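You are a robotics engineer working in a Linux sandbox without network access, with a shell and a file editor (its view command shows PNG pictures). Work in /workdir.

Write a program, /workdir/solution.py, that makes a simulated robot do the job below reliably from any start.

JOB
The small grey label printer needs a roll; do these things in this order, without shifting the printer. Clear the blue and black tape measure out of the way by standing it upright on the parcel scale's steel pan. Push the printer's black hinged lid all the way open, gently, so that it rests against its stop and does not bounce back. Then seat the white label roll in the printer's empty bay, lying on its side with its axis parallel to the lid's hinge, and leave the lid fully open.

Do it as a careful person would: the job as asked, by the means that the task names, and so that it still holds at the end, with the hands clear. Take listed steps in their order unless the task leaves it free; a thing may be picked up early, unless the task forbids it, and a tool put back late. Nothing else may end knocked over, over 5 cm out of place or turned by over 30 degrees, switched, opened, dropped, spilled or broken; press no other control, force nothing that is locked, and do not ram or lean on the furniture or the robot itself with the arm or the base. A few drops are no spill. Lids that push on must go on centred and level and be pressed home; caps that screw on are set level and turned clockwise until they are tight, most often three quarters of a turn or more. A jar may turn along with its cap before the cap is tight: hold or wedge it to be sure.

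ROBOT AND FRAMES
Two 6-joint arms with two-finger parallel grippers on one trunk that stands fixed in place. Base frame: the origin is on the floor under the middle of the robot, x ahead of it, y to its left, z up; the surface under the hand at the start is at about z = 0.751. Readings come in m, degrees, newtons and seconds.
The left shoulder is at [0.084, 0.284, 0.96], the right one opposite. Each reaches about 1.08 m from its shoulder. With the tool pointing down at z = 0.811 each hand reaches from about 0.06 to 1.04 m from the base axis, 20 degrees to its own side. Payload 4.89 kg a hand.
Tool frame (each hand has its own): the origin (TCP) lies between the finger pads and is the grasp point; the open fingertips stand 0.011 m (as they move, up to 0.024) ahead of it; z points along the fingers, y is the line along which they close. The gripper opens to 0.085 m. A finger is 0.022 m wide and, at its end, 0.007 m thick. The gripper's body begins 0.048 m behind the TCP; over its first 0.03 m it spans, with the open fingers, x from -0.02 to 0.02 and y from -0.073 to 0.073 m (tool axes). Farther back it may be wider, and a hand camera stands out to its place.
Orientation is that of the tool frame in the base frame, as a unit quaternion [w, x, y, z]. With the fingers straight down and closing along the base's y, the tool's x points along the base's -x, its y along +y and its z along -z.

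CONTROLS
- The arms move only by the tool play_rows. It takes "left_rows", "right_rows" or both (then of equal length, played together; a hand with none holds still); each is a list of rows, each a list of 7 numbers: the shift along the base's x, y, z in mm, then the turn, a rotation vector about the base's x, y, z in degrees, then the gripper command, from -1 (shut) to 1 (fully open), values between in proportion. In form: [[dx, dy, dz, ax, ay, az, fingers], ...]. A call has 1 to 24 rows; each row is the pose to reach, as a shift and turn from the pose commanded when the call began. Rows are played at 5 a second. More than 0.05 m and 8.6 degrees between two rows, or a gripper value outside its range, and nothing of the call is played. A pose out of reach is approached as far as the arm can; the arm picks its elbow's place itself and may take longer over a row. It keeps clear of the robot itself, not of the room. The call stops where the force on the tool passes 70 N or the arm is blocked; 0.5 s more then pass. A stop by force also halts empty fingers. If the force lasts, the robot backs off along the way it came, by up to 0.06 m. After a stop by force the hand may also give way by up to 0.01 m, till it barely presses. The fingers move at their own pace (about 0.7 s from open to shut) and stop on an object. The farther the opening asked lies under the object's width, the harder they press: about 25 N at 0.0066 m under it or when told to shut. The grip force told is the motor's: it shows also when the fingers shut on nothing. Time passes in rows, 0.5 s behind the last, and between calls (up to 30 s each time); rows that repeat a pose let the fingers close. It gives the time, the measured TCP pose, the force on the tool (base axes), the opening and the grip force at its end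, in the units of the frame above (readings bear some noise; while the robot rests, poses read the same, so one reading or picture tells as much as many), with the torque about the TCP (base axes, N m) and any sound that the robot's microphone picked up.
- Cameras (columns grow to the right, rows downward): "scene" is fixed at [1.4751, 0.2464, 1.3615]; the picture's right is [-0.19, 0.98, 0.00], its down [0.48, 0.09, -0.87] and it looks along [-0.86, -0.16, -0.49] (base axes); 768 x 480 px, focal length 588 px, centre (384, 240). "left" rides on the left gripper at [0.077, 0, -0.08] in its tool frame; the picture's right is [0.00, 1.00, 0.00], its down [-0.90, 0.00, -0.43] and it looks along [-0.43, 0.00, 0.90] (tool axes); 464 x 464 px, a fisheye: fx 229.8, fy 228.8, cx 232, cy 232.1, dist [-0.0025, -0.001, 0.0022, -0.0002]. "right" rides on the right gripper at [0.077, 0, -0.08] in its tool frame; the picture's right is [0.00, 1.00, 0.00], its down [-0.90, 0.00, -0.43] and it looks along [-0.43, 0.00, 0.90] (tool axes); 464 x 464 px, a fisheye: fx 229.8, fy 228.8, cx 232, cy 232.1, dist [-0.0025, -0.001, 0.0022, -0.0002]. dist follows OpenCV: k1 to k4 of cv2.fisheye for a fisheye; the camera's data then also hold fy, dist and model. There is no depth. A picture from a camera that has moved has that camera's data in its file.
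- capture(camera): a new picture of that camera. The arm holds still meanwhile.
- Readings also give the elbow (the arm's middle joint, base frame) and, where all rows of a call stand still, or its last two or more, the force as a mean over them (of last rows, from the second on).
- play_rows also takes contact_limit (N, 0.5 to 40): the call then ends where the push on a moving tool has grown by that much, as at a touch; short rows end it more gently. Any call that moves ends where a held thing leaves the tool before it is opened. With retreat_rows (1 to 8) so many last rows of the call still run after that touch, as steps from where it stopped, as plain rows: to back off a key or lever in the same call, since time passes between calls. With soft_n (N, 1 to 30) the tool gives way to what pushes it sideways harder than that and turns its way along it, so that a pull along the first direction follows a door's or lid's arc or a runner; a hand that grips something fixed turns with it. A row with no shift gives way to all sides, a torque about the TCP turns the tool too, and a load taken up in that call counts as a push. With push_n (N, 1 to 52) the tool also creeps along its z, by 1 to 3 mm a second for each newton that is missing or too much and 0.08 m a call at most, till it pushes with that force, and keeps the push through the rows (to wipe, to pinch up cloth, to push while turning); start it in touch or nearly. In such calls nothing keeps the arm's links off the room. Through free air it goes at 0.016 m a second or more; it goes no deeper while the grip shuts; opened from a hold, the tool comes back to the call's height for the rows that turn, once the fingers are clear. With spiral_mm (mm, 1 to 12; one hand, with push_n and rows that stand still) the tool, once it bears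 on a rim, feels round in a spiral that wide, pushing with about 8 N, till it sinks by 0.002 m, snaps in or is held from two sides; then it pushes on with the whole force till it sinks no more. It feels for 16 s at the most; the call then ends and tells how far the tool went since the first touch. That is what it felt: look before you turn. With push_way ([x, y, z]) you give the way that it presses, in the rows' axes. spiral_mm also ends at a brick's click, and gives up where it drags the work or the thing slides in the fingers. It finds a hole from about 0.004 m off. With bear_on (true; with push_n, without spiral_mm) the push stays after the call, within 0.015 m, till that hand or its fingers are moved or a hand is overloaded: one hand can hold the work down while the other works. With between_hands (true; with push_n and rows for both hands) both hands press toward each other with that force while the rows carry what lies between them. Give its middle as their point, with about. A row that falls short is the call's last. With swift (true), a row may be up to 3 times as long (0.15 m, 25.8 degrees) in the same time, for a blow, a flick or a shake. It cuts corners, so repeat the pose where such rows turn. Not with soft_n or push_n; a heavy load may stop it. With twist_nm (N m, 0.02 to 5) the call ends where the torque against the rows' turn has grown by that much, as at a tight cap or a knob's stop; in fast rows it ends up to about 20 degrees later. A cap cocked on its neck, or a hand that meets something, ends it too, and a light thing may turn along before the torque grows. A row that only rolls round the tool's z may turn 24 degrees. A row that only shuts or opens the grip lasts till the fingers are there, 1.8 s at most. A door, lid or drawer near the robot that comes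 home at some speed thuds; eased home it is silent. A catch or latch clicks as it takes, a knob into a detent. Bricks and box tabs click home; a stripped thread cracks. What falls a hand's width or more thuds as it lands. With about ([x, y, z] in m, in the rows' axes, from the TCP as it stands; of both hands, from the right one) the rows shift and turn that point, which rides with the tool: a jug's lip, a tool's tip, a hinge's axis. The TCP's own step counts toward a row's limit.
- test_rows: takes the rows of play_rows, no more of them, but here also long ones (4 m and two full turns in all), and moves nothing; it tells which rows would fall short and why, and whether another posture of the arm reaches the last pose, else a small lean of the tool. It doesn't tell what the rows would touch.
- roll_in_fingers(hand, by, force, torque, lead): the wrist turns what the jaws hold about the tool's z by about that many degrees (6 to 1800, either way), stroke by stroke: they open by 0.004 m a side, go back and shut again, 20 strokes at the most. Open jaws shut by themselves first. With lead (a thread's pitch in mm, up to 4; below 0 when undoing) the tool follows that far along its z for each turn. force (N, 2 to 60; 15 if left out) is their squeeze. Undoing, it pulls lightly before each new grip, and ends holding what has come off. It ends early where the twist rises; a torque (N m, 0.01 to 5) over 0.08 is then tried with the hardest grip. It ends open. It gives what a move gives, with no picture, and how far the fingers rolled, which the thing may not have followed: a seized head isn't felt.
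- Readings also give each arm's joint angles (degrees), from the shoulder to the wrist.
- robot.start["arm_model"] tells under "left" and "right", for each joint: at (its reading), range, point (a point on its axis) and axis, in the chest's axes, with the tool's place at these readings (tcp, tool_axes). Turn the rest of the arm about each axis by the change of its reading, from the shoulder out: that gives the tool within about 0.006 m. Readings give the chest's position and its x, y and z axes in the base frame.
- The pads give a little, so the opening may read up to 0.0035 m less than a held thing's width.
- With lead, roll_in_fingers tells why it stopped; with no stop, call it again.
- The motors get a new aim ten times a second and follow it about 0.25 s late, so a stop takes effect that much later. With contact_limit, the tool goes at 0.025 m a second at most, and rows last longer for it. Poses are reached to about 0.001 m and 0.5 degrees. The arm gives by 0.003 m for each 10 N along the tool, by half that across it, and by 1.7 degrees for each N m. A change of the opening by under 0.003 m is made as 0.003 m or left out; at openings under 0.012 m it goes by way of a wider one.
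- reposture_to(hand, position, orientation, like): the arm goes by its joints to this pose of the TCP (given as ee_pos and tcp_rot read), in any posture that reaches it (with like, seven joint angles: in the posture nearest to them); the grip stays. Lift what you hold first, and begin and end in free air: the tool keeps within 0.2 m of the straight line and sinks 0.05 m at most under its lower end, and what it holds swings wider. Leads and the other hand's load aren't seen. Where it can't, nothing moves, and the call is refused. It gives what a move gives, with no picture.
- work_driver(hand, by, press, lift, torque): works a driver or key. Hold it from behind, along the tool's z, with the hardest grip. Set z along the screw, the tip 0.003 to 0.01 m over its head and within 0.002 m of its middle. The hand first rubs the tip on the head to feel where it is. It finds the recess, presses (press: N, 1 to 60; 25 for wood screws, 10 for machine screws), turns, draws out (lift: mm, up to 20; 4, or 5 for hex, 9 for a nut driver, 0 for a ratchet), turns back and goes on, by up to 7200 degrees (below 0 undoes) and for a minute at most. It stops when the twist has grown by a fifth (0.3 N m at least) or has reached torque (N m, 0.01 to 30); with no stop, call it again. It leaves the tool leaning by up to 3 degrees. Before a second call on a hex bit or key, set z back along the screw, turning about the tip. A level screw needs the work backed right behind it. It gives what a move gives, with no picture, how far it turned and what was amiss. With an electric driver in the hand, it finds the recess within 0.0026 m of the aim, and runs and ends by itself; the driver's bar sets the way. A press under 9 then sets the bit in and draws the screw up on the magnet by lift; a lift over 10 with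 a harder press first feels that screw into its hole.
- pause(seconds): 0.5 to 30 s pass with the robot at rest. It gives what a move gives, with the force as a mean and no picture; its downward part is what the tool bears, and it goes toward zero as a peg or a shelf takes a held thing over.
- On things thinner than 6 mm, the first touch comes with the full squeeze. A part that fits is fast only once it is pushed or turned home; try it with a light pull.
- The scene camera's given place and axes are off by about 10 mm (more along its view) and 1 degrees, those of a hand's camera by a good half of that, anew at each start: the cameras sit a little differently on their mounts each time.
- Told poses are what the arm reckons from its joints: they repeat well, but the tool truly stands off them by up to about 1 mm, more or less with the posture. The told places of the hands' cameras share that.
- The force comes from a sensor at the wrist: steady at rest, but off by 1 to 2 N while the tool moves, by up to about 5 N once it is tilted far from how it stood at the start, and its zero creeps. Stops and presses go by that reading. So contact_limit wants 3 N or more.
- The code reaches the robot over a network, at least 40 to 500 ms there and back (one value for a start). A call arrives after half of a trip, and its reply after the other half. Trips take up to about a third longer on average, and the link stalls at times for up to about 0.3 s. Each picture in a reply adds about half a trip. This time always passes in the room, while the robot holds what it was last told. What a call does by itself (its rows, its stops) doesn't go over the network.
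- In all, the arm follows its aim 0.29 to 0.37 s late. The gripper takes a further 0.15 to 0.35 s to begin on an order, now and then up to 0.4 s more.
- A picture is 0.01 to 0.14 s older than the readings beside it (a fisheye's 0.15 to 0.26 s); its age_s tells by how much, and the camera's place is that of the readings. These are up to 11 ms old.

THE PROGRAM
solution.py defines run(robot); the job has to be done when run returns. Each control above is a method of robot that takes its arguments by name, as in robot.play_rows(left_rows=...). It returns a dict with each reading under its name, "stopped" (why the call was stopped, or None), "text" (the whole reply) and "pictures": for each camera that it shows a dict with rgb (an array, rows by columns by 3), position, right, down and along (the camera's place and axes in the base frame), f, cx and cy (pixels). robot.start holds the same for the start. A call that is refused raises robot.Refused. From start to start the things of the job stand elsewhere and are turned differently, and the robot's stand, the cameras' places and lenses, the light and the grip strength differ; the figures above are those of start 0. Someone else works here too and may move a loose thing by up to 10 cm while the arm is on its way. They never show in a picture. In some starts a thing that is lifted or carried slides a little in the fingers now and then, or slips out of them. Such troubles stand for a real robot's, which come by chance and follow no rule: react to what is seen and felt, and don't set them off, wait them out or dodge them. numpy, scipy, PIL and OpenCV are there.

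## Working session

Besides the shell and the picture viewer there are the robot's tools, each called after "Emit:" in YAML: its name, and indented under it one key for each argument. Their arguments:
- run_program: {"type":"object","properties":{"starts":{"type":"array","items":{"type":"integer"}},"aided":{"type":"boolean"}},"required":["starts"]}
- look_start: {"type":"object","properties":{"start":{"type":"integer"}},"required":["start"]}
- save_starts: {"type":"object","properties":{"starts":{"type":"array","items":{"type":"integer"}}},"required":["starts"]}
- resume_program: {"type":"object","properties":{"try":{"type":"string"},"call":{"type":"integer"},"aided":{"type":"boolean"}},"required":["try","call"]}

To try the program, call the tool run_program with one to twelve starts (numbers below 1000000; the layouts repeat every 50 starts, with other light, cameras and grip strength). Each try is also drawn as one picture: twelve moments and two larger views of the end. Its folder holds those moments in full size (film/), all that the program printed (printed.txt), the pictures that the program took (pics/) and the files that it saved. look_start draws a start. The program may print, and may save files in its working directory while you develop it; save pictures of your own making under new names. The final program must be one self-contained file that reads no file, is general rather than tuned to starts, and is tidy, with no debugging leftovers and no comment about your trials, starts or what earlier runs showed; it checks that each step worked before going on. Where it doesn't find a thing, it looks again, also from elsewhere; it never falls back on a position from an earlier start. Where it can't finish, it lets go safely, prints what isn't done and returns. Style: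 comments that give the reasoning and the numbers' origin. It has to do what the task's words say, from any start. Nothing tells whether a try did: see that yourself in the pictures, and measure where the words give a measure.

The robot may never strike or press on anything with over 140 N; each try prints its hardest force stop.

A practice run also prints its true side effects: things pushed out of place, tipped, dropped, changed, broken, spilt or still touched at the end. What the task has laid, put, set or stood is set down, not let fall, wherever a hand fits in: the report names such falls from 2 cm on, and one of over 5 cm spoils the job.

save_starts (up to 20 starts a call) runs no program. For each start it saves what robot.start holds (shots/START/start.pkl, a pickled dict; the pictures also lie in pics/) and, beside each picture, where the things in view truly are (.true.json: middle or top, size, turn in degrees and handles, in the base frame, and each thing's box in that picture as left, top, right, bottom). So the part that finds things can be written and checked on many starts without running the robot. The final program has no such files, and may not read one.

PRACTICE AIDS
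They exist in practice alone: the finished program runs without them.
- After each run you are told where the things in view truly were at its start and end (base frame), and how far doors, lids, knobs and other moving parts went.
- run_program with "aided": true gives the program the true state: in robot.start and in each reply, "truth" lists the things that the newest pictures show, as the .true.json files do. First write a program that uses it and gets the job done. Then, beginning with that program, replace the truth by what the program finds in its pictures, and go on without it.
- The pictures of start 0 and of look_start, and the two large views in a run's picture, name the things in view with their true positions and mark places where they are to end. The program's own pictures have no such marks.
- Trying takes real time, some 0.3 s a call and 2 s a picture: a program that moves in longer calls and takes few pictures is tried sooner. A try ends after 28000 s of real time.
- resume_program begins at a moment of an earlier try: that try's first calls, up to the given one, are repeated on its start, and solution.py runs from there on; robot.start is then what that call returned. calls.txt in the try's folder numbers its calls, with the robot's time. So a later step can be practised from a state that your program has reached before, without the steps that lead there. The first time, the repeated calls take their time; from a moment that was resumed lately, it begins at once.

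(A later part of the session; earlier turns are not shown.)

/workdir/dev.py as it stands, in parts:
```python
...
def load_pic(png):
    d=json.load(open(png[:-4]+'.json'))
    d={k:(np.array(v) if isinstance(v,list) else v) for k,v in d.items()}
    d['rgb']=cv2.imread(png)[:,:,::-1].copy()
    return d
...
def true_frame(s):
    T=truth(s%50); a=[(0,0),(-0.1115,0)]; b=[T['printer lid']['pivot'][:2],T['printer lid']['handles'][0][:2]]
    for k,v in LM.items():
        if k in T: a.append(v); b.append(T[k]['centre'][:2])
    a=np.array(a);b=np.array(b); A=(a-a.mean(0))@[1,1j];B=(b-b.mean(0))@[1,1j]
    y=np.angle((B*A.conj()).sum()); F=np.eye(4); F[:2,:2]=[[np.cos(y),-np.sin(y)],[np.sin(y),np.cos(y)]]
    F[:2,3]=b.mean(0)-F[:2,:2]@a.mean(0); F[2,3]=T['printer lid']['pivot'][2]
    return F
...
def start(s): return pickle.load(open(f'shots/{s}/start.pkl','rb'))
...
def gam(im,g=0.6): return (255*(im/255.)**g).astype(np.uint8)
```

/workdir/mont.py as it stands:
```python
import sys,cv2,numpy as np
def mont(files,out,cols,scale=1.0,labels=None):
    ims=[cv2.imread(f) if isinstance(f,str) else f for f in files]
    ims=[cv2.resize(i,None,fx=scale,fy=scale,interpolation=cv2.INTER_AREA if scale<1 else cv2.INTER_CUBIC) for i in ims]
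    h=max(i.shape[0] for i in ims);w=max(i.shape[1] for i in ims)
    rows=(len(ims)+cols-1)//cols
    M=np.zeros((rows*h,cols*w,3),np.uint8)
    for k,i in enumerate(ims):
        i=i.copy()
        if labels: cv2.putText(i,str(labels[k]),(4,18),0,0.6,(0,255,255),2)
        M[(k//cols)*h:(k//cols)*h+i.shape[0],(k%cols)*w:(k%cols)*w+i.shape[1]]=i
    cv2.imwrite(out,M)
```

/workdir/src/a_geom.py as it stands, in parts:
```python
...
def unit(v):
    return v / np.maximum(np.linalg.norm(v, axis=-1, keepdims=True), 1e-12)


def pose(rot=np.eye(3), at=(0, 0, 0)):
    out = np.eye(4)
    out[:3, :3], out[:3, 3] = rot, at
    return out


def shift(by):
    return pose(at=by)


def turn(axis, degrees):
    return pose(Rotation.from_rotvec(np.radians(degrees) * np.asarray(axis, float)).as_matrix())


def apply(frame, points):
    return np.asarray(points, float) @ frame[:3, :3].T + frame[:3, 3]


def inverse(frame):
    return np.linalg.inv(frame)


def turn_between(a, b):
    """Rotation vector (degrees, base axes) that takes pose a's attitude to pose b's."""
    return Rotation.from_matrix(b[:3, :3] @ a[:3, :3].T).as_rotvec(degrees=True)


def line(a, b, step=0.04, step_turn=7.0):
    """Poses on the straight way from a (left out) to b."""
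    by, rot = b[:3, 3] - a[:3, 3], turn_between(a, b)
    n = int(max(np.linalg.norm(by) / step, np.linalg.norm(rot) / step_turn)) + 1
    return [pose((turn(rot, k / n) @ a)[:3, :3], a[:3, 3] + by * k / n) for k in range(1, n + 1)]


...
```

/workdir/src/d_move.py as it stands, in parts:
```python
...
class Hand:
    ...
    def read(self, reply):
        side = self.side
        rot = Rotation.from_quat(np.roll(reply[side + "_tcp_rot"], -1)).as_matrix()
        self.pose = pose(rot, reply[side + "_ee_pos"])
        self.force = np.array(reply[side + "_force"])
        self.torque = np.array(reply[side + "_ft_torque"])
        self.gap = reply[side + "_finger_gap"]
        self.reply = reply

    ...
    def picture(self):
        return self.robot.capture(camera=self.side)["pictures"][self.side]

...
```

```bash
cd /workdir; cat > src/b_see.py <<'E'

# ---------------------------------------------------------------- pictures

class View:
    """A picture with its camera. mount is the camera's error (turn, shift; in its own axes)."""

    def __init__(self, picture, name, mount):
        self.name, self.mount = name, mount
        self.rgb = np.asarray(picture["rgb"], np.float32)
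        self.smooth = cv2.GaussianBlur(self.rgb, (0, 0), 0.8)
        axes = np.array([picture[k] for k in ("right", "down", "along")]).T
        self.told = pose(Rotation.from_matrix(axes).as_matrix(), picture["position"])
        self.focal = np.array([picture["f"], picture.get("fy", picture["f"])])
        self.centre = np.array([picture["cx"], picture["cy"]]) - 0.5
        self.dist = picture["dist"] if picture.get("model") == "fisheye" else None

    @property
    def camera(self):
        return self.told @ pose(Rotation.from_rotvec(self.mount[:3]).as_matrix(), self.mount[3:])

    @property
    def eye(self):
        return self.camera[:3, 3]

    def _stretch(self, angle):
        return 1 + sum(k * angle ** (2 * n + 2) for n, k in enumerate(self.dist))

    def project(self, points):
        camera = self.camera
        local = (points - camera[:3, 3]) @ camera[:3, :3]
        if self.dist is None:
            scale = 1 / np.maximum(local[..., 2:], 1e-3)
        else:
            off = np.linalg.norm(local[..., :2], axis=-1, keepdims=True) + 1e-12
            angle = np.arctan2(off, local[..., 2:])
            scale = angle * self._stretch(angle) / off
        return self.centre + self.focal * scale * local[..., :2]

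    def rays(self, pixels):
        flat = (np.asarray(pixels, float) - self.centre) / self.focal
        off = np.linalg.norm(flat, axis=-1, keepdims=True) + 1e-12
        angle = np.arctan(off) if self.dist is None else off / self._stretch(off / self._stretch(off))
        return np.concatenate([flat / off * np.sin(angle), np.cos(angle)], -1) @ self.camera[:3, :3].T

    def on_level(self, pixels, height):
        """Where the pixels' rays meet the level plane at that height."""
        rays, eye = self.rays(pixels), self.eye
        return eye + rays * (height - eye[2]) / np.minimum(rays[..., 2:], -1e-3)

    def inside(self, pixels):
        rows, columns = self.rgb.shape[:2]
        ok = (pixels > 1).all(-1) & (pixels < (columns - 2, rows - 2)).all(-1)
        return ok if self.dist is None else ok & (np.linalg.norm(pixels - self.centre, axis=-1) < 1.03 * self.focal[0])

    def sample(self, pixels, image=None):
        image = self.smooth if image is None else image
        at = np.moveaxis(pixels[..., ::-1], -1, 0)
        if image.ndim == 2:
            return ndimage.map_coordinates(image, at, order=1, mode="nearest")
        return np.stack([self.sample(pixels, image[..., k]) for k in range(image.shape[2])], -1)

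    def colour(self, points):
        return self.sample(self.project(points))

    def tint(self, channel):
        """How far that colour channel stands over the other two, as a share of it."""
        others = np.delete(self.smooth, channel, -1).max(-1)
        return (self.smooth[..., channel] - others) / (self.smooth[..., channel] + 15)


def blobs(mask, least):
    """The middles and areas (pixels) of the convex hulls of the mask's patches."""
    found = []
    for outline in cv2.findContours(mask.astype(np.uint8), cv2.RETR_LIST, cv2.CHAIN_APPROX_NONE)[0]:
        m = cv2.moments(cv2.convexHull(outline))
        if m["m00"] >= least and cv2.contourArea(outline, oriented=True) <= 0:  # not a hole
            found.append((np.array([m["m10"], m["m01"]]) / m["m00"], m["m00"]))
    return found


def grid(xs, ys, z):
    return np.array([(x, y, z) for x in xs for y in ys])

E
cat > src/b_printer.py <<'E'

# ---------------------------------------------------------------- finding the printer

BENCH_Z = 0.751  # about; the fit finds the true height
HINGE_UP = 0.118
TOP_Z, TOP_FRONT, TOP_REAR, TOP_HALF = 0.005, -0.205, -0.122, 0.08
KEYS = np.array([(-0.175, -0.045, 0.0095), (-0.175, 0.045, 0.009)])  # the red switch, the green button


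def key_blobs(view):
    return blobs(view.tint(0) > 0.27, 3), blobs(view.tint(1) > 0.085, 3)


def spot_printer(view):
    """A first guess of the printer's frame, and its merit: a red and a green key on a white top before a dark lid."""
    reds, greens = ([view.on_level(c, BENCH_Z + HINGE_UP + KEYS[0, 2]) for c, _ in found] for found in key_blobs(view))
    white = np.r_[grid((-0.145, -0.135), np.linspace(-0.065, 0.065, 7), TOP_Z), grid((-0.19, -0.175, -0.16), (-0.012, 0, 0.012), TOP_Z)]
    dark = grid((-0.10, -0.07, -0.04), (-0.06, -0.03, 0, 0.03, 0.06), TOP_Z)
    best = None, 0
    for red, green in itertools.product(reds, greens):
        if abs(np.linalg.norm(green - red) - 0.09) > 0.014:
            continue
        along = unit(green - red)
        frame = pose(np.c_[np.cross(along, Z), along, Z], (red + green) / 2) @ shift(-KEYS.mean(0))
        top, lid = (view.colour(apply(frame, p)) for p in (white, dark))
        level = np.percentile(top.min(-1), 75)
        merit = min(np.mean((top.min(-1) > 0.72 * top.max(-1)) & (top.min(-1) > max(0.75 * level, 50))),
                    np.mean(lid.mean(-1) < 0.7 * level))
        if merit > max(best[1], 0.55):
            best = frame, merit
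    return best


def step_along(view, points, outward, reach):
    """Pixels of the steepest fall in brightness near each point, going outward; and which of them are sure."""
    pixels = view.project(points)
    normal = unit(np.gradient(pixels, axis=0)[:, ::-1] * (1, -1))
    normal *= np.sign(((view.project(points + 0.001 * outward) - pixels) * normal).sum(-1, keepdims=True))
    offsets = np.arange(-reach - 1, reach + 1.01, 0.25)
    track = pixels[:, None] + offsets[:, None] * normal[:, None]
    level = view.sample(track).min(-1)
    fall = -ndimage.gaussian_filter1d(level, 2.5, axis=1, order=1, mode="nearest") * 4
    peak = fall.argmax(1)
    sure = (fall.max(1) > 0.035 * level[:, 0] + 1) & (abs(offsets[peak]) < reach) & view.inside(track).all(1)
    sure &= level[:, 0] > 0.7 * np.percentile(level[:, 0], 80)
    return track[np.arange(len(peak)), peak], sure


def printer_marks(view, frame, slack):
    """What a view shows of the printer within slack (m) of that frame: its keys and its white top's edges."""
    scale = view.focal[0] / np.linalg.norm(apply(frame, KEYS.mean(0)) - view.eye)
    keys = []
    for key, found in zip(KEYS, key_blobs(view)):
        at = view.project(apply(frame, key))
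        near = [(area, c) for c, area in found if np.linalg.norm(c - at) < scale * (slack + 0.004) + 1]
        if near and view.inside(at + 0.018 * scale * unit(at - view.centre)):
            keys.append((key, max(near, key=lambda n: n[0])[1]))
    corners = np.array([(TOP_FRONT, -TOP_HALF, TOP_Z), (TOP_REAR, -TOP_HALF, TOP_Z), (TOP_REAR, TOP_HALF, TOP_Z), (TOP_FRONT, TOP_HALF, TOP_Z)])
    edges = []
    if slack < 0.01:
        for a, b in zip(corners, np.roll(corners, -1, 0)):
            points = apply(frame, np.linspace(a, b, 16)[1:-1])
            pixels, sure = step_along(view, points, frame[:3, :3] @ np.cross(unit(b - a), Z), max(slack * scale, 2.5))
            if sure.sum() > 3:
                edges.append((a, b, pixels[sure]))
    return keys, edges


def printer_misses(view, frame, marks):
    """By how many pixels the marks miss a printer that stands in that frame."""
    keys, edges = marks
    out = [1.5 * (view.project(apply(frame, key)) - pixel) for key, pixel in keys]
    for a, b, pixels in edges:
        normal = unit(np.cross(*(apply(frame, [a, b]) - view.eye)))
        out.append(view.rays(pixels) @ normal * view.focal[0])
    return np.concatenate(out) if out else np.zeros(0)

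E
cat > t4.py <<'E'
exec(open('src/a_geom.py').read()+open('src/b_see.py').read()+open('src/b_printer.py').read())
import dev
for s in range(40):
    st=dev.start(s);F=dev.true_frame(s);o=''
    for c in ('scene','left','right'):
        f,m=spot_printer(View(st['pictures'][c],c,np.zeros(6)))
        if f is None: o+=f' | {c} none'
        else:
            D=inverse(F)@f; o+=f' | {m:.2f} {(D[:2,3]*1000).round()} {turn_between(F,f)[2]:.0f}'
    print(s,o)
E
python3 t4.py
cat > t5.py <<'E'
exec(open('src/a_geom.py').read()+open('src/b_see.py').read()+open('src/b_printer.py').read())
import dev,glob,pickle
sets=[]
for run,s,sel in(('003_start0',0,slice(1,7)),('004_start39',39,slice(1,99))):
    m=np.zeros(6); V=[View(dev.load_pic(f),f,m) for f in sorted(glob.glob(f'runs/{run}/pics/*_left.png'))[sel]]
    F0=dev.true_frame(s);F=F0
    for slack in (0.02,0.004,0.002):
        M=[printer_marks(v,F,slack) for v in V]
        def res(x):
            m[:]=x[:6]; G=F0@shift(x[6:9])@turn(Z,x[9]*100)
            def adj(p): return p+np.array([x[10] if p[0]<-0.15 else x[11],np.sign(p[1])*x[12],x[13]])
            return np.concatenate([printer_misses(v,G,(k[0],[(adj(a),adj(b),p) for a,b,p in k[1]])) for v,k in zip(V,M)]+[x[:3]/0.02,x[3:6]/0.01,x[10:]/0.02])
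        r=optimize.least_squares(res,np.r_[m,np.zeros(8)],loss='soft_l1',f_scale=0.5,x_scale=0.001); x=r.x; res(x); F=F0@shift(x[6:9])@turn(Z,x[9]*100)
        print(s,len(r.fun),np.median(abs(r.fun)).round(2),np.degrees(x[:3]),x[3:6]*1000,x[6:9]*1000,x[9]*100,x[10:]*1000)
    pickle.dump((m,F),open(f'v/cal{s}.pkl','wb'))
E
python3 t5.py
```

```text
0  | 0.61 [-21. -11.] -0 | 1.00 [-5.  2.] 0 | 1.00 [12.  7.] 0
1  | 0.65 [-12.  -0.] -3 | 1.00 [-6. -4.] 1 | 0.83 [-7.  4.] 1
2  | scene none | 1.00 [8. 3.] -0 | 0.96 [ 4. -4.] -0
3  | 0.70 [41. 48.] -1 | 0.91 [-9.  2.] 1 | right none
4  | 1.00 [21.  6.] -0 | 1.00 [ 2. -4.] 0 | right none
5  | 0.74 [-15. -31.] -0 | 1.00 [-4. -0.] 0 | right none
6  | 0.74 [7. 4.] -1 | 1.00 [2. 8.] -1 | right none
7  | 0.61 [34. 21.] 2 | 1.00 [-11.  10.] 0 | right none
8  | 1.00 [  8. -10.] -1 | 0.91 [-11.   6.] -1 | right none
9  | scene none | 1.00 [3. 0.] 0 | 1.00 [  1. -15.] -0
10  | 0.74 [-28. -52.] -3 | 1.00 [-10.   7.] 0 | 0.78 [23. 17.] -1
11  | 0.74 [-23. -16.] -2 | 1.00 [25. -7.] -0 | 1.00 [-3. -6.] 1
12  | 0.91 [ 81. -29.] 2 | 1.00 [-2.  3.] 0 | right none
13  | 0.87 [-5.  1.] -0 | left none | right none
14  | 1.00 [-27. -31.] 2 | 1.00 [-10.  -4.] -2 | 1.00 [0. 1.] 1
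15  | 0.61 [-38.  41.] 2 | 1.00 [-4.  2.] 0 | 1.00 [ 5. 20.] -0
16  | 0.70 [ 4. 28.] 2 | 1.00 [ 1. -2.] 0 | 1.00 [10. 10.] 0
17  | 0.65 [ -6. -27.] -2 | 0.96 [-2.  5.] -0 | 0.83 [-12. -16.] 2
18  | 0.70 [-3. 15.] -2 | left none | 0.74 [-3. -6.] -1
19  | 1.00 [-28. -35.] 0 | left none | right none
20  | scene none | 1.00 [ 4. -7.] -1 | right none
21  | scene none | 1.00 [ 2. -6.] 1 | right none
22  | 0.65 [31. 20.] -0 | 1.00 [-3.  7.] -1 | 1.00 [ 2. -6.] 1
23  | scene none | 1.00 [ 1. 11.] 1 | 1.00 [ 3. -7.] 1
24  | scene none | 1.00 [5. 1.] -1 | right none
25  | 0.57 [1. 6.] 3 | 1.00 [ 4. -4.] 1 | right none
26  | 1.00 [-2. -4.] -1 | 1.00 [-14.  10.] 0 | 1.00 [-12. -17.] 1
27  | 0.61 [10.  2.] 0 | 1.00 [  1. -10.] -1 | 0.70 [-1.  3.] -4
28  | scene none | 1.00 [11. -1.] 1 | right none
29  | 0.57 [ 47. -14.] -4 | left none | right none
30  | 1.00 [-30. -55.] 1 | 1.00 [-6. -4.] 0 | right none
31  | scene none | 1.00 [-13.  12.] -0 | 1.00 [ 2. 11.] 0
32  | 0.74 [-40. -44.] -3 | 0.91 [ 16. -14.] -2 | 1.00 [11. 14.] 0
33  | scene none | left none | 0.78 [11. 17.] 1
34  | 1.00 [48. 22.] -1 | left none | 0.70 [11.  1.] 2
35  | 1.00 [  8. -26.] 1 | 1.00 [-5.  9.] 0 | right none
36  | scene none | 1.00 [-0.  3.] 2 | right none
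37  | scene none | left none | right none
38  | 1.00 [ 23. -17.] 0 | left none | right none
39  | 1.00 [-9. 36.] 2 | 1.00 [-6. -2.] 0 | right none
0 34 0.13 [0.0739 0.281  0.2557] [-0.6767 -3.0151 -4.848 ] [ 1.3736  1.1899 -6.796 ] -0.14031913433968382 [0. 0. 0. 0.]
0 242 0.2 [0.2205 0.2203 0.4646] [-0.3057 -2.4513 -4.5303] [ 1.2206  1.6231 -6.5832] -0.23076066848291207 [-5.6128 -0.5545  4.7515 -0.0077]
0 134 0.17 [0.158  0.3697 0.4163] [-1.0991 -3.8187 -2.6384] [ 1.5343  2.2832 -8.6427] -0.07142558263635136 [ 0.     -0.6059  4.9177 -0.3589]
39 50 0.45 [-0.1251  0.5333 -0.5081] [-0.7934  1.0256  0.9255] [-0.4791  1.348   1.1702] 0.727604034895262 [0. 0. 0. 0.]
39 351 0.23 [-0.0294  0.3905 -0.4286] [-0.069   0.2541  2.6959] [-0.0966  0.798  -0.1567] 0.4147365302294823 [-4.6038 -0.6608  4.6316  0.9609]
39 201 0.19 [-0.0308  0.4432 -0.4682] [-0.2998  1.8209  1.2949] [-0.0251  0.7933  1.8453] 0.46492681075198905 [ 0.     -0.5501  4.7191  0.8637]
```

```bash
cd /workdir; sed -i 's/0.005, -0.205, -0.122, 0.08$/0.0055, -0.21, -0.1225, 0.0847/' src/b_printer.py; cat > t6.py <<'E'
from dev import *
p=start(19)['pictures']['left']
im=gam(p['rgb'][:,:,::-1],0.5)[260:464,20:444]
im=cv2.resize(im,None,fx=4.5,fy=4.5,interpolation=cv2.INTER_CUBIC)
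for x in range(40,444,20): cv2.putText(im,str(x),(int((x-20+.5)*4.5)-12,12),0,0.4,(0,0,255),1); cv2.line(im,(int((x-20+.5)*4.5),15),(int((x-20+.5)*4.5),25),(0,0,255))
for y in range(280,464,20):
    cv2.putText(im,str(y),(0,int((y-260+.5)*4.5)+4),0,0.4,(0,0,255),1)
    for x in range(40,444,20): cv2.circle(im,(int((x-20+.5)*4.5),int((y-260+.5)*4.5)),1,(0,0,255),-1)
cv2.imwrite('v/a.png',im)
from scipy.spatial.transform import Rotation
for s in (0,19,5):
  st=start(s)
  for h in ('left','right'):
    p=st['pictures'][h];R=Rotation.from_quat(st[h+'_tcp_rot'],scalar_first=True).as_matrix()
    print((p['position']-st[h+'_ee_pos'])@R,p['along']@R,p['right']@R,p['f'],p['fy'],p['cx'],p['cy'],p['dist'])
E
python3 t6.py
```

```text
[ 0.0759  0.001  -0.0782] [-0.4301  0.      0.9028] [0.0004 1.     0.0002] 229.8 228.8 232.0 232.1 [-0.0025 -0.001   0.0022 -0.0002]
[ 0.0761 -0.0008 -0.08  ] [-0.4312 -0.0002  0.9023] [0.0003 1.     0.0004] 229.8 228.8 232.0 232.1 [-0.0025 -0.001   0.0022 -0.0002]
[ 0.076   0.0009 -0.0782] [-0.4302 -0.0017  0.9028] [0.0006 1.     0.0022] 229.8 228.8 232.0 232.1 [-0.0025 -0.001   0.0022 -0.0002]
[ 0.0761 -0.0007 -0.0804] [-0.4293 -0.0014  0.9032] [0.     1.     0.0016] 229.8 228.8 232.0 232.1 [-0.0025 -0.001   0.0022 -0.0002]
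[ 0.076   0.0013 -0.0782] [-0.4314  0.0003  0.9022] [-0.0011  1.     -0.0008] 229.8 228.8 232.0 232.1 [-0.0025 -0.001   0.0022 -0.0002]
[ 0.0761 -0.0008 -0.0803] [-0.4303 -0.0007  0.9027] [-0.0002  1.      0.0006] 229.8 228.8 232.0 232.1 [-0.0025 -0.001   0.0022 -0.0002]
```

View /workdir/v/a.png

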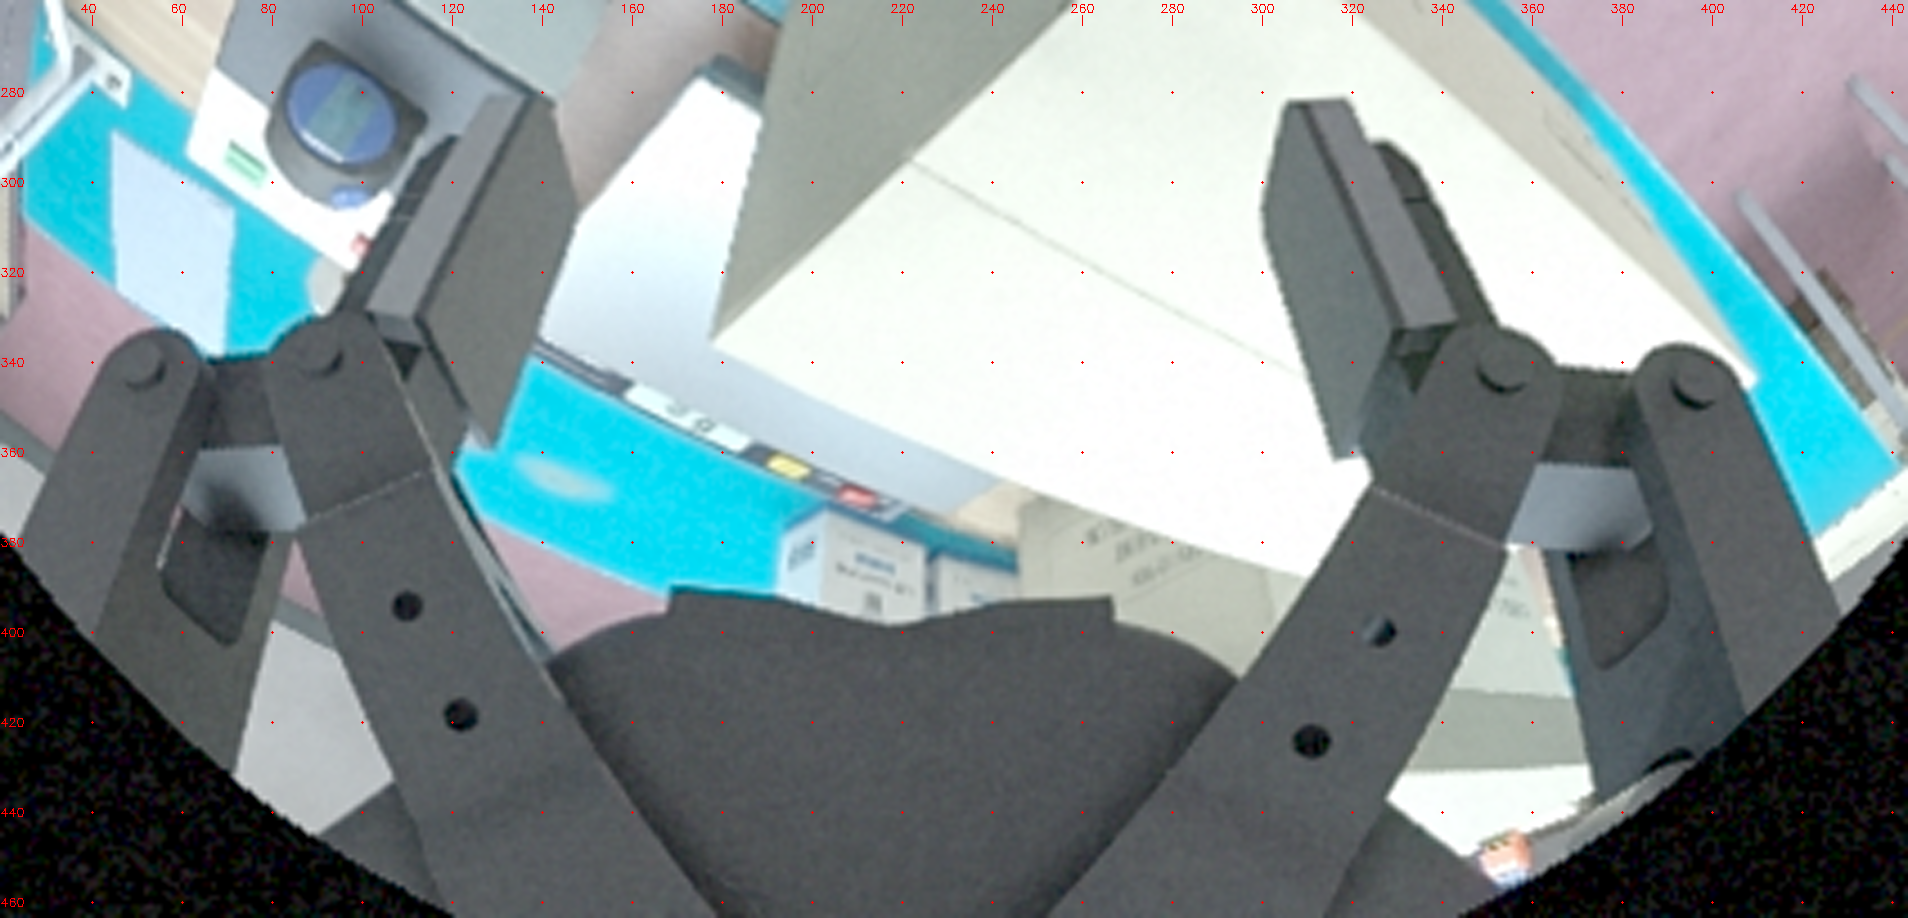

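```bash
cd /workdir; python3 - <<'E'
s=open('src/b_printer.py').read()
a=s.index('def step_along'); b=s.index('def printer_marks')
s=s[:a]+s[b:]
s=s.replace("""            pixels, sure = step_along(view, points, frame[:3, :3] @ np.cross(unit(b - a), Z), max(slack * scale, 2.5))
""","""            outward = frame[:3, :3] @ np.cross(unit(b - a), Z)
            pixels, sure, bright = find_edge(view, view.smooth.min(-1), points, outward, max(slack * scale, 2.5))
            sure &= bright > 0.7 * np.percentile(bright, 80)  # not where something hides the white
""")
s=s.replace("""    for a, b, pixels in edges:
        normal = unit(np.cross(*(apply(frame, [a, b]) - view.eye)))
        out.append(view.rays(pixels) @ normal * view.focal[0])
""","""    out += [line_misses(view, apply(frame, [a, b]), pixels) for a, b, pixels in edges]
""")
open('src/b_printer.py','w').write(s)
E
cat >> src/b_see.py <<'E'

def find_edge(view, image, points, darkward, reach):
    """Near each of a row of points: the pixel where the image falls most steeply, going darkward.

    Also tells which of them are sure, and the image's level on the bright side.
    """
    pixels = view.project(points)
    normal = unit(np.gradient(pixels, axis=0)[:, ::-1] * (1, -1))
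    normal *= np.sign(((view.project(points + 0.001 * darkward) - pixels) * normal).sum(-1, keepdims=True))
    offsets = np.arange(-reach - 1, reach + 1.01, 0.25)
    track = pixels[:, None] + offsets[:, None] * normal[:, None]
    level = view.sample(track, image)
    fall = -4 * ndimage.gaussian_filter1d(level, 2.5, axis=1, order=1, mode="nearest")
    peak = fall.argmax(1)
    sure = (fall.max(1) > 0.035 * level[:, 0] + 1) & (abs(offsets[peak]) < reach) & view.inside(track).all(1)
    return track[np.arange(len(peak)), peak], sure, level[:, 0]


def line_misses(view, ends, pixels):
    """By how many pixels these lie off the straight line through the two points."""
    return view.rays(pixels) @ unit(np.cross(*(ends - view.eye))) * view.focal[0]


def robust_fit(misses, first):
    return optimize.least_squares(misses, first, loss="cauchy", f_scale=0.8, x_scale=0.002, max_nfev=40)


# The hand camera in the tool frame, from the robot's description.
CAMERA = pose(np.c_[Y, (-0.9025, 0, -0.4307), (-0.4307, 0, 0.9025)], (0.077, 0, -0.08))
MOUNT_SPREAD = np.array([0.007] * 3 + [0.004] * 3)  # how far off it may sit (rad, m)

# Straight stretches of the open gripper's outline as its camera sees it (one half; tool frame, mm):
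# both ends, and the side on which the black gripper lies.
GRIPPER_OUTLINE = np.array([
    [(-11, 42.6, 11), (-11, 42.6, -26.5), (0, 1, 0)],
    [(11, 42.6, 11), (-11, 42.6, 11), (0, 1, 0)],
    [(11, 42.6, 11), (11, 50, 11), (0, 0, -1)],
])


def hand_mount(picture):
    """How a hand camera sits on its mount, from where the open gripper shows in its picture."""
    view = View(picture, "", np.zeros(6))
    view.told = CAMERA
    outline = np.r_[GRIPPER_OUTLINE, GRIPPER_OUTLINE * (1, -1, 1)]
    ends, darkward = outline[:, :2] / 1000, outline[:, 2]
    points = np.linspace(ends[:, 0], ends[:, 1], 10, axis=1)[:, 1:-1]
    image = view.smooth.max(-1)
    # Coarse: of all shifts of the camera, the one that puts the outline on the best contrast.
    logged = np.log(np.minimum(image, 90) + 10)
    shifts = np.array(list(itertools.product(np.arange(-0.011, 0.0111, 0.001), repeat=3)))
    moved = points - (shifts @ CAMERA[:3, :3].T)[:, None, None]
    contrast = sum(s * view.sample(view.project(moved - s * 0.0011 * darkward[:, None]), logged) for s in (1, -1))
    view.mount[3:] = shifts[np.clip(contrast, -0.6, 0.6).sum((1, 2)).argmax()]
    for reach in (4, 2.5):
        found = [find_edge(view, image, p, d, reach) for p, d in zip(points, darkward)]

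        def misses(mount):
            view.mount = mount
            return np.concatenate([line_misses(view, e, f[0][f[1]]) for e, f in zip(ends, found)] + [0.4 * mount / MOUNT_SPREAD])

        view.mount = robust_fit(misses, view.mount).x
    return view.mount

E
cat > t7.py <<'E'
exec(open('src/a_geom.py').read()+open('src/b_see.py').read()+open('src/b_printer.py').read())
import dev,pickle,glob
pics=[dev.start(s)['pictures'][h] for s in range(40) for h in ('left','right')]
p=pics[38]; v=View(p,'',hand_mount(p)); v.told=CAMERA; print(v.mount)
def onx(uv,x):
    r=v.rays(uv); return (v.eye+r*(x-v.eye[0])/r[0])*1000
ex=[[onx((410,352),.0135),onx((427,394),.0135),(0,-1,0)],[onx((246,393.5),.01),onx((266,392),.01),(0,0,-1)],[onx((368,341),.0075),onx((382,342),.0075),(0,0,-1)],[onx((278,401.5),.025),onx((293,409),.025),(0,0,-1)]]
GRIPPER_OUTLINE=np.r_[GRIPPER_OUTLINE,ex]
for it in range(2):
    V=[];Fd=[]
    ol=np.r_[GRIPPER_OUTLINE,GRIPPER_OUTLINE*(1,-1,1)]
    for p in pics:
        v=View(p,'',hand_mount(p)); v.told=CAMERA; V.append(v)
        Fd.append([find_edge(v,v.smooth.max(-1),np.linspace(o[0],o[1],10)[1:-1]/1000,o[2],2.5) for o in ol])
    G0=GRIPPER_OUTLINE.copy()
    def res(x,parts=False):
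        G=G0.copy(); G[3:,:2]+=x[:24].reshape(4,2,3)*1000; o=np.r_[G,G*(1,-1,1)][:,:2]/1000; out=[]
        for i,(v,f) in enumerate(zip(V,Fd)):
            v.mount=x[24+6*i:30+6*i]; out.append(np.concatenate([line_misses(v,e,k[0][k[1]]) for e,k in zip(o,f)]+[0.4*v.mount/MOUNT_SPREAD]))
        return out if parts else np.concatenate(out+[x[:24]/0.02])
    x0=np.concatenate([np.zeros(24)]+[v.mount for v in V]); L=[len(r) for r in res(x0,True)]
    S=np.zeros((sum(L)+24,len(x0)),bool); S[:,:24]=1; c=0
    for i,l in enumerate(L): S[c:c+l,24+6*i:30+6*i]=1;c+=l
    r=optimize.least_squares(res,x0,jac_sparsity=S,loss='cauchy',f_scale=0.8,x_scale=0.002,max_nfev=15)
    GRIPPER_OUTLINE[3:,:2]+=r.x[:24].reshape(4,2,3)*1000; M=r.x[24:].reshape(-1,6)
    print(np.median(abs(r.fun)),min(L),M.mean(0)*1000,M.std(0)*1000,abs(M).max(0)*1000)
print(GRIPPER_OUTLINE[3:].round(1).tolist())
for run,s in(('003_start0',0),('004_start39',39)):
    print(pickle.load(open(f'v/cal{s}.pkl','rb'))[0]*1000)
    for f in sorted(glob.glob(f'runs/{run}/pics/*_left.png'))[:4]: print('  ',(hand_mount(dev.load_pic(f))*1000).round(1))
E
time python3 t7.py
```

```text
[-0.0007  0.0042 -0.0006  0.0041 -0.0032 -0.001 ]
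0.23271676967390925 44 [ 2.6577  2.9581 -1.3066 -1.3492  0.3137 -1.0029] [18.4728 17.0392 10.6477  4.8084  3.7781  6.3903] [55.8569 46.2458 35.8133 14.1833 10.7681 13.3726]
0.2321214631132258 46 [ 1.4793  1.7736 -0.4672 -1.1665  0.2097 -0.9192] [18.4085 15.3544 10.4432  4.6978  3.6946  6.383 ] [58.2323 46.5215 33.2354 13.8133 11.2972 13.3966]
[[[13.4, 71.8, -45.7], [13.5, 69.2, -65.2], [0.0, -1.0, 0.0]], [[10.0, 8.8, -48.3], [10.0, 15.0, -48.3], [0.0, 0.0, -1.0]], [[7.6, 60.3, -31.4], [7.5, 66.7, -33.7], [0.0, 0.0, -1.0]], [[25.0, 15.4, -57.9], [24.9, 18.5, -60.6], [0.0, 0.0, -1.0]]]
[ 2.7578  6.4521  7.2666 -1.0991 -3.8187 -2.6384]
   [ -4.3 -23.2  15.8   5.9   0.6  -8.1]
   [ 18.8 -35.6  23.5   7.9   2.2  -9.1]
   [ -0.8 -25.9  17.    6.3   0.8  -8.3]
   [  5.1 -27.5  19.5   6.7   1.2  -8.6]
[-0.5367  7.735  -8.1723 -0.2998  1.8209  1.2949]
   [44.8 -7.6  5.1  2.9  3.6  4.7]
   [-3.1  9.5 -4.3  0.5  0.1  5.9]
   [-2.2 10.2 -5.2  0.4  0.2  5.8]
   [-6.4 10.6 -3.7  0.4 -0.   6. ]
real	2m51.995s
user	2m47.879s
sys	0m4.261s
```

```bash
cd /workdir; python3 - <<'E'
s=open('src/b_see.py').read()
s=s.replace("""    [(11, 42.6, 11), (11, 50, 11), (0, 0, -1)],
""","""    [(11, 42.6, 11), (11, 50, 11), (0, 0, -1)],
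    [(13.5, 71.8, -45.7), (13.5, 69.2, -65.2), (0, -1, 0)],
    [(10, 8.8, -48.3), (10, 15, -48.3), (0, 0, -1)],
    [(7.5, 60.3, -31.4), (7.5, 66.7, -33.7), (0, 0, -1)],
    [(25, 15.4, -57.9), (25, 18.5, -60.6), (0, 0, -1)],
""")
open('src/b_see.py','w').write(s)
E
cat > t8.py <<'E'
exec(open('src/a_geom.py').read()+open('src/b_see.py').read()+open('src/b_printer.py').read())
import dev,pickle,glob
ims=[]
P=[dev.load_pic('runs/003_start0/pics/006_left.png'),dev.load_pic('runs/004_start39/pics/032_left.png')]
for p,m in [(P[0],None),(P[0],pickle.load(open('v/cal0.pkl','rb'))[0]),(P[1],None),(P[1],pickle.load(open('v/cal39.pkl','rb'))[0])]:
    v=View(p,'',hand_mount(p) if m is None else m); v.told=CAMERA; print(v.mount*1000)
    im=cv2.resize(dev.gam(p['rgb'][:,:,::-1]),None,fx=2,fy=2,interpolation=cv2.INTER_CUBIC)
    for o in np.r_[GRIPPER_OUTLINE,GRIPPER_OUTLINE*(1,-1,1)]:
        uv=(v.project(np.linspace(o[0],o[1],8)/1000)+.5)*2-.5
        cv2.polylines(im,[np.round(uv*16).astype(np.int32)],False,(0,0,255),1,cv2.LINE_AA,4)
    ims.append(im[500:])
dev.mont(ims,'v/a.png',2)
E
python3 t8.py
```

```text
[ -2.7263 -25.9205  17.0198   6.3276   0.6343  -8.2334]
[ 2.7578  6.4521  7.2666 -1.0991 -3.8187 -2.6384]
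[-2.3663  9.3792 -4.4111  0.5401  0.1816  5.9004]
[-0.5367  7.735  -8.1723 -0.2998  1.8209  1.2949]
```

View /workdir/v/a.png

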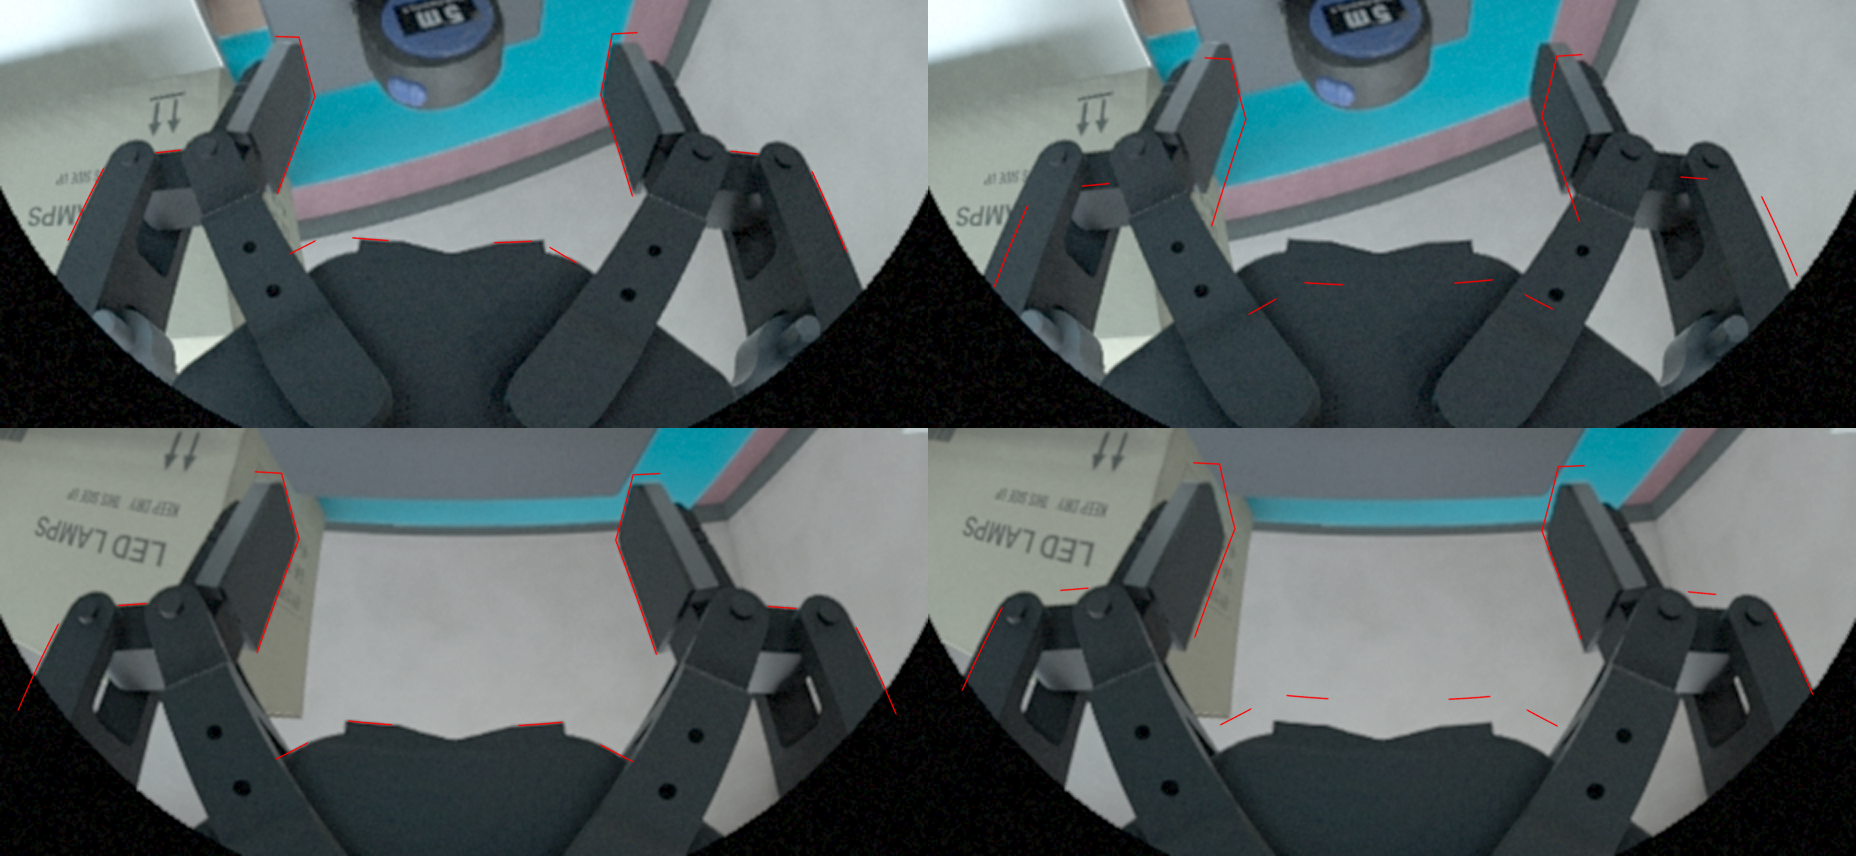

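```bash
cd /workdir; sed -i 's#\[x\[:3\]/0.02,x\[3:6\]/0.01,x\[10:\]/0.02\]#[x[:3]/0.02,x[3:6]/0.02,x[10:]/0.02]+[x[6:9]/0.0005]*10#' t5.py; python3 t5.py; cat > t8.py <<'E'
exec(open('src/a_geom.py').read()+open('src/b_see.py').read()+open('src/b_printer.py').read())
import dev,pickle,glob
ims=[]
P=[dev.load_pic('runs/003_start0/pics/009_left.png'),dev.load_pic('runs/004_start39/pics/008_left.png')]
for p,m in [(P[0],pickle.load(open('v/cal0.pkl','rb'))[0]),(P[1],pickle.load(open('v/cal39.pkl','rb'))[0])]:
    v=View(p,'',m); v.told=CAMERA; print(v.mount*1000)
    im=cv2.resize(dev.gam(p['rgb'][:,:,::-1]),None,fx=4,fy=4,interpolation=cv2.INTER_CUBIC)
    for o in np.r_[GRIPPER_OUTLINE,GRIPPER_OUTLINE*(1,-1,1)]:
        uv=(v.project(np.linspace(o[0],o[1],8)/1000)+.5)*4-.5
        cv2.polylines(im,[np.round(uv*16).astype(np.int32)],False,(0,0,255),1,cv2.LINE_AA,4)
    ims.append(im[1000:1700])
dev.mont(ims,'v/a.png',1)
E
ls runs/004_start39/pics/*left.png | head -5; python3 t8.py; python3 - <<'E'
from dev import *
from scipy.spatial.transform import Rotation
# told camera against told TCP (printer frame positions from the logs)
F=true_frame(0)
for k,pos in((4,[-0.16,-0.1203,0.2198]),(6,[-0.1304,-0.0198,0.1301]),(9,[-0.0611,0.0004,0.1487]),(12,[-0.0606,0.0002,0.0518]),(35,[-0.1002,-0.0003,0.0893])):
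    p=load_pic(f'runs/003_start0/pics/{k:03d}_left.png'); Rc=np.c_[p['right'],p['down'],p['along']]; R=Rc@np.c_[(0,1,0),(-0.9025,0,-0.4307),(-0.4307,0,0.9025)].T
    print((p['position']-F[:3,:3]@pos-F[:3,3])@R)
E
```

```text
0 64 0.1 [0.2257 0.0262 0.3714] [  1.0498   0.9005 -11.3811] [ 0.0522 -0.0237 -0.003 ] -0.06303868926580707 [0. 0. 0. 0.]
0 386 0.19 [0.0899 0.0196 0.2667] [  1.7117   0.806  -10.7802] [0.0297 0.0074 0.0101] -0.12688766268385618 [ 0.8646  0.3598 -0.2186  0.7134]
0 378 0.15 [0.007  0.0928 0.2226] [  0.9651   0.3705 -11.5531] [ 0.065  -0.0287 -0.0032] 0.003086444421125422 [0.3853 0.3857 0.0432 0.1767]
39 80 0.16 [-0.1137  0.2876 -0.2386] [-0.314   0.3331  2.0242] [-0.0796  0.0351  0.0117] 0.17126883461754985 [0. 0. 0. 0.]
39 572 0.27 [ 0.081   0.4143 -0.18  ] [-0.3827  0.3812  3.0529] [-0.0381  0.0872 -0.0398] 0.10591787630685114 [-0.3011 -0.1292  0.1899 -0.013 ]
39 576 0.27 [ 0.0926  0.4125 -0.181 ] [-0.3447  0.4003  3.0733] [-0.038   0.0849 -0.0428] 0.09211147059593319 [-0.3015 -0.1337  0.158   0.015 ]
runs/004_start39/pics/000_left.png
runs/004_start39/pics/004_left.png
runs/004_start39/pics/006_left.png
runs/004_start39/pics/009_left.png
runs/004_start39/pics/024_left.png
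[ 0.0762  0.0012 -0.0785]
[ 0.0756  0.0009 -0.0782]
[ 0.0759  0.0016 -0.0787]
[ 0.0761  0.001  -0.0784]
[ 0.0757  0.001  -0.0779]Traceback (most recent call last):
  File "/workdir/t8.py", line 4, in <module>
    P=[dev.load_pic('runs/003_start0/pics/009_left.png'),dev.load_pic('runs/004_start39/pics/008_left.png')]
                                                         ~~~~~~~~~~~~^^^^^^^^^^^^^^^^^^^^^^^^^^^^^^^^^^^^^^
  File "/workdir/dev.py", line 5, in load_pic
    d=json.load(open(png[:-4]+'.json'))
                ~~~~^^^^^^^^^^^^^^^^^^
FileNotFoundError: [Errno 2] No such file or directory: 'runs/004_start39/pics/008_left.json'
```

View /workdir/v/a.png

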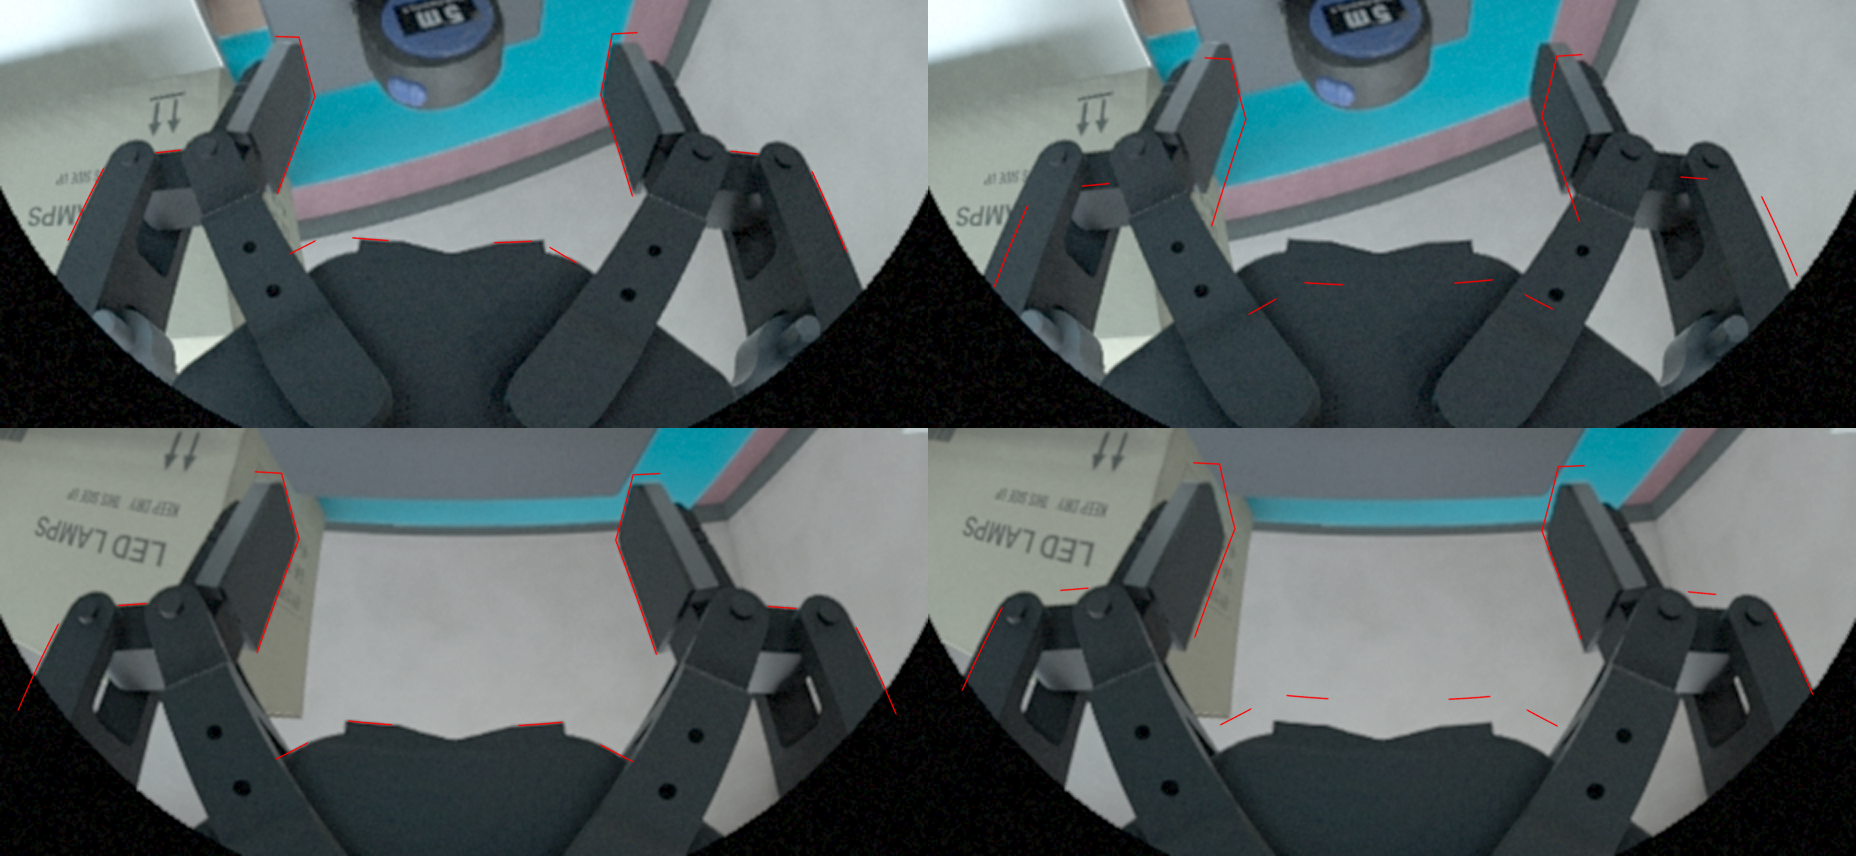

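```bash
cd /workdir; cat > t7.py <<'E'
exec(open('src/a_geom.py').read()+open('src/b_see.py').read().replace('np.array(list(itertools.product(np.arange(-0.011, 0.0111, 0.001), repeat=3)))','np.array(list(itertools.product(range(-10, 11), range(-10, 11), range(-18, 19)))) / 1000').replace('[0.007] * 3 + [0.004] * 3','[0.003] * 3 + [0.004, 0.004, 0.007]')+open('src/b_printer.py').read())
import dev,pickle,glob
off=np.array([0,0,0,0.001,0.0002,0.002])
A=[(dev.load_pic('runs/003_start0/pics/006_left.png'),pickle.load(open('v/cal0.pkl','rb'))[0]+off),(dev.load_pic('runs/004_start39/pics/032_left.png'),pickle.load(open('v/cal39.pkl','rb'))[0]+off)]
W=[]
for p,m in A: v=View(p,'',m); v.told=CAMERA; W.append(v)
pts={'near':[(301,43),(611,43),(286,484),(629,485)],'far':[(316,97),(602,95),(297,539),(617,539)],'outer':[(281,43),(631,43),(261,484),(654,485)],'rear':[(279,194),(639,194),(256,651),(657,653)],
'palm':[(361,240),(543,240),(347,721),(563,723)],'notch':[(452,254),(452,254),(454,740),(454,740)]}
for k,P in pts.items():
    uv=[(np.array([x,y%428+500])+.5)/2-.5 for x,y in P]
    f=lambda x:np.concatenate([W[i//2].project(x*(1,(-1,1)[i%2],1))-uv[i] for i in range(4)])
    r=optimize.least_squares(f,[0,0.03,0]); print(k,(r.x*1000).round(1),r.fun.round(1))
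E
python3 t7.py
```

```text
near [ 7.2 43.1 11.9] [ 0.8  1.  -0.3  0.7 -0.5 -0.8  0.5 -0.7]
far [-11.5  43.3  11.2] [-1.2 -0.4 -0.6  0.4  0.6 -0.3  0.   0.3]
outer [13.6 45.1  3. ] [ 0.4  0.9 -0.2  0.5 -0.3 -0.7  0.3 -0.5]
rear [-16.1  45.7 -23.6] [-0.8  0.4 -1.4  0.6  0.1 -0.3  0.6 -0.5]
palm [ 10.5  15.1 -49.3] [ 0.4 -0.2  0.   0.2 -0.   0.2  0.3 -0.2]
notch [ 10.    0.  -51.1] [-0.  -0.  -0.  -0.   0.5  0.   0.5  0. ]
```

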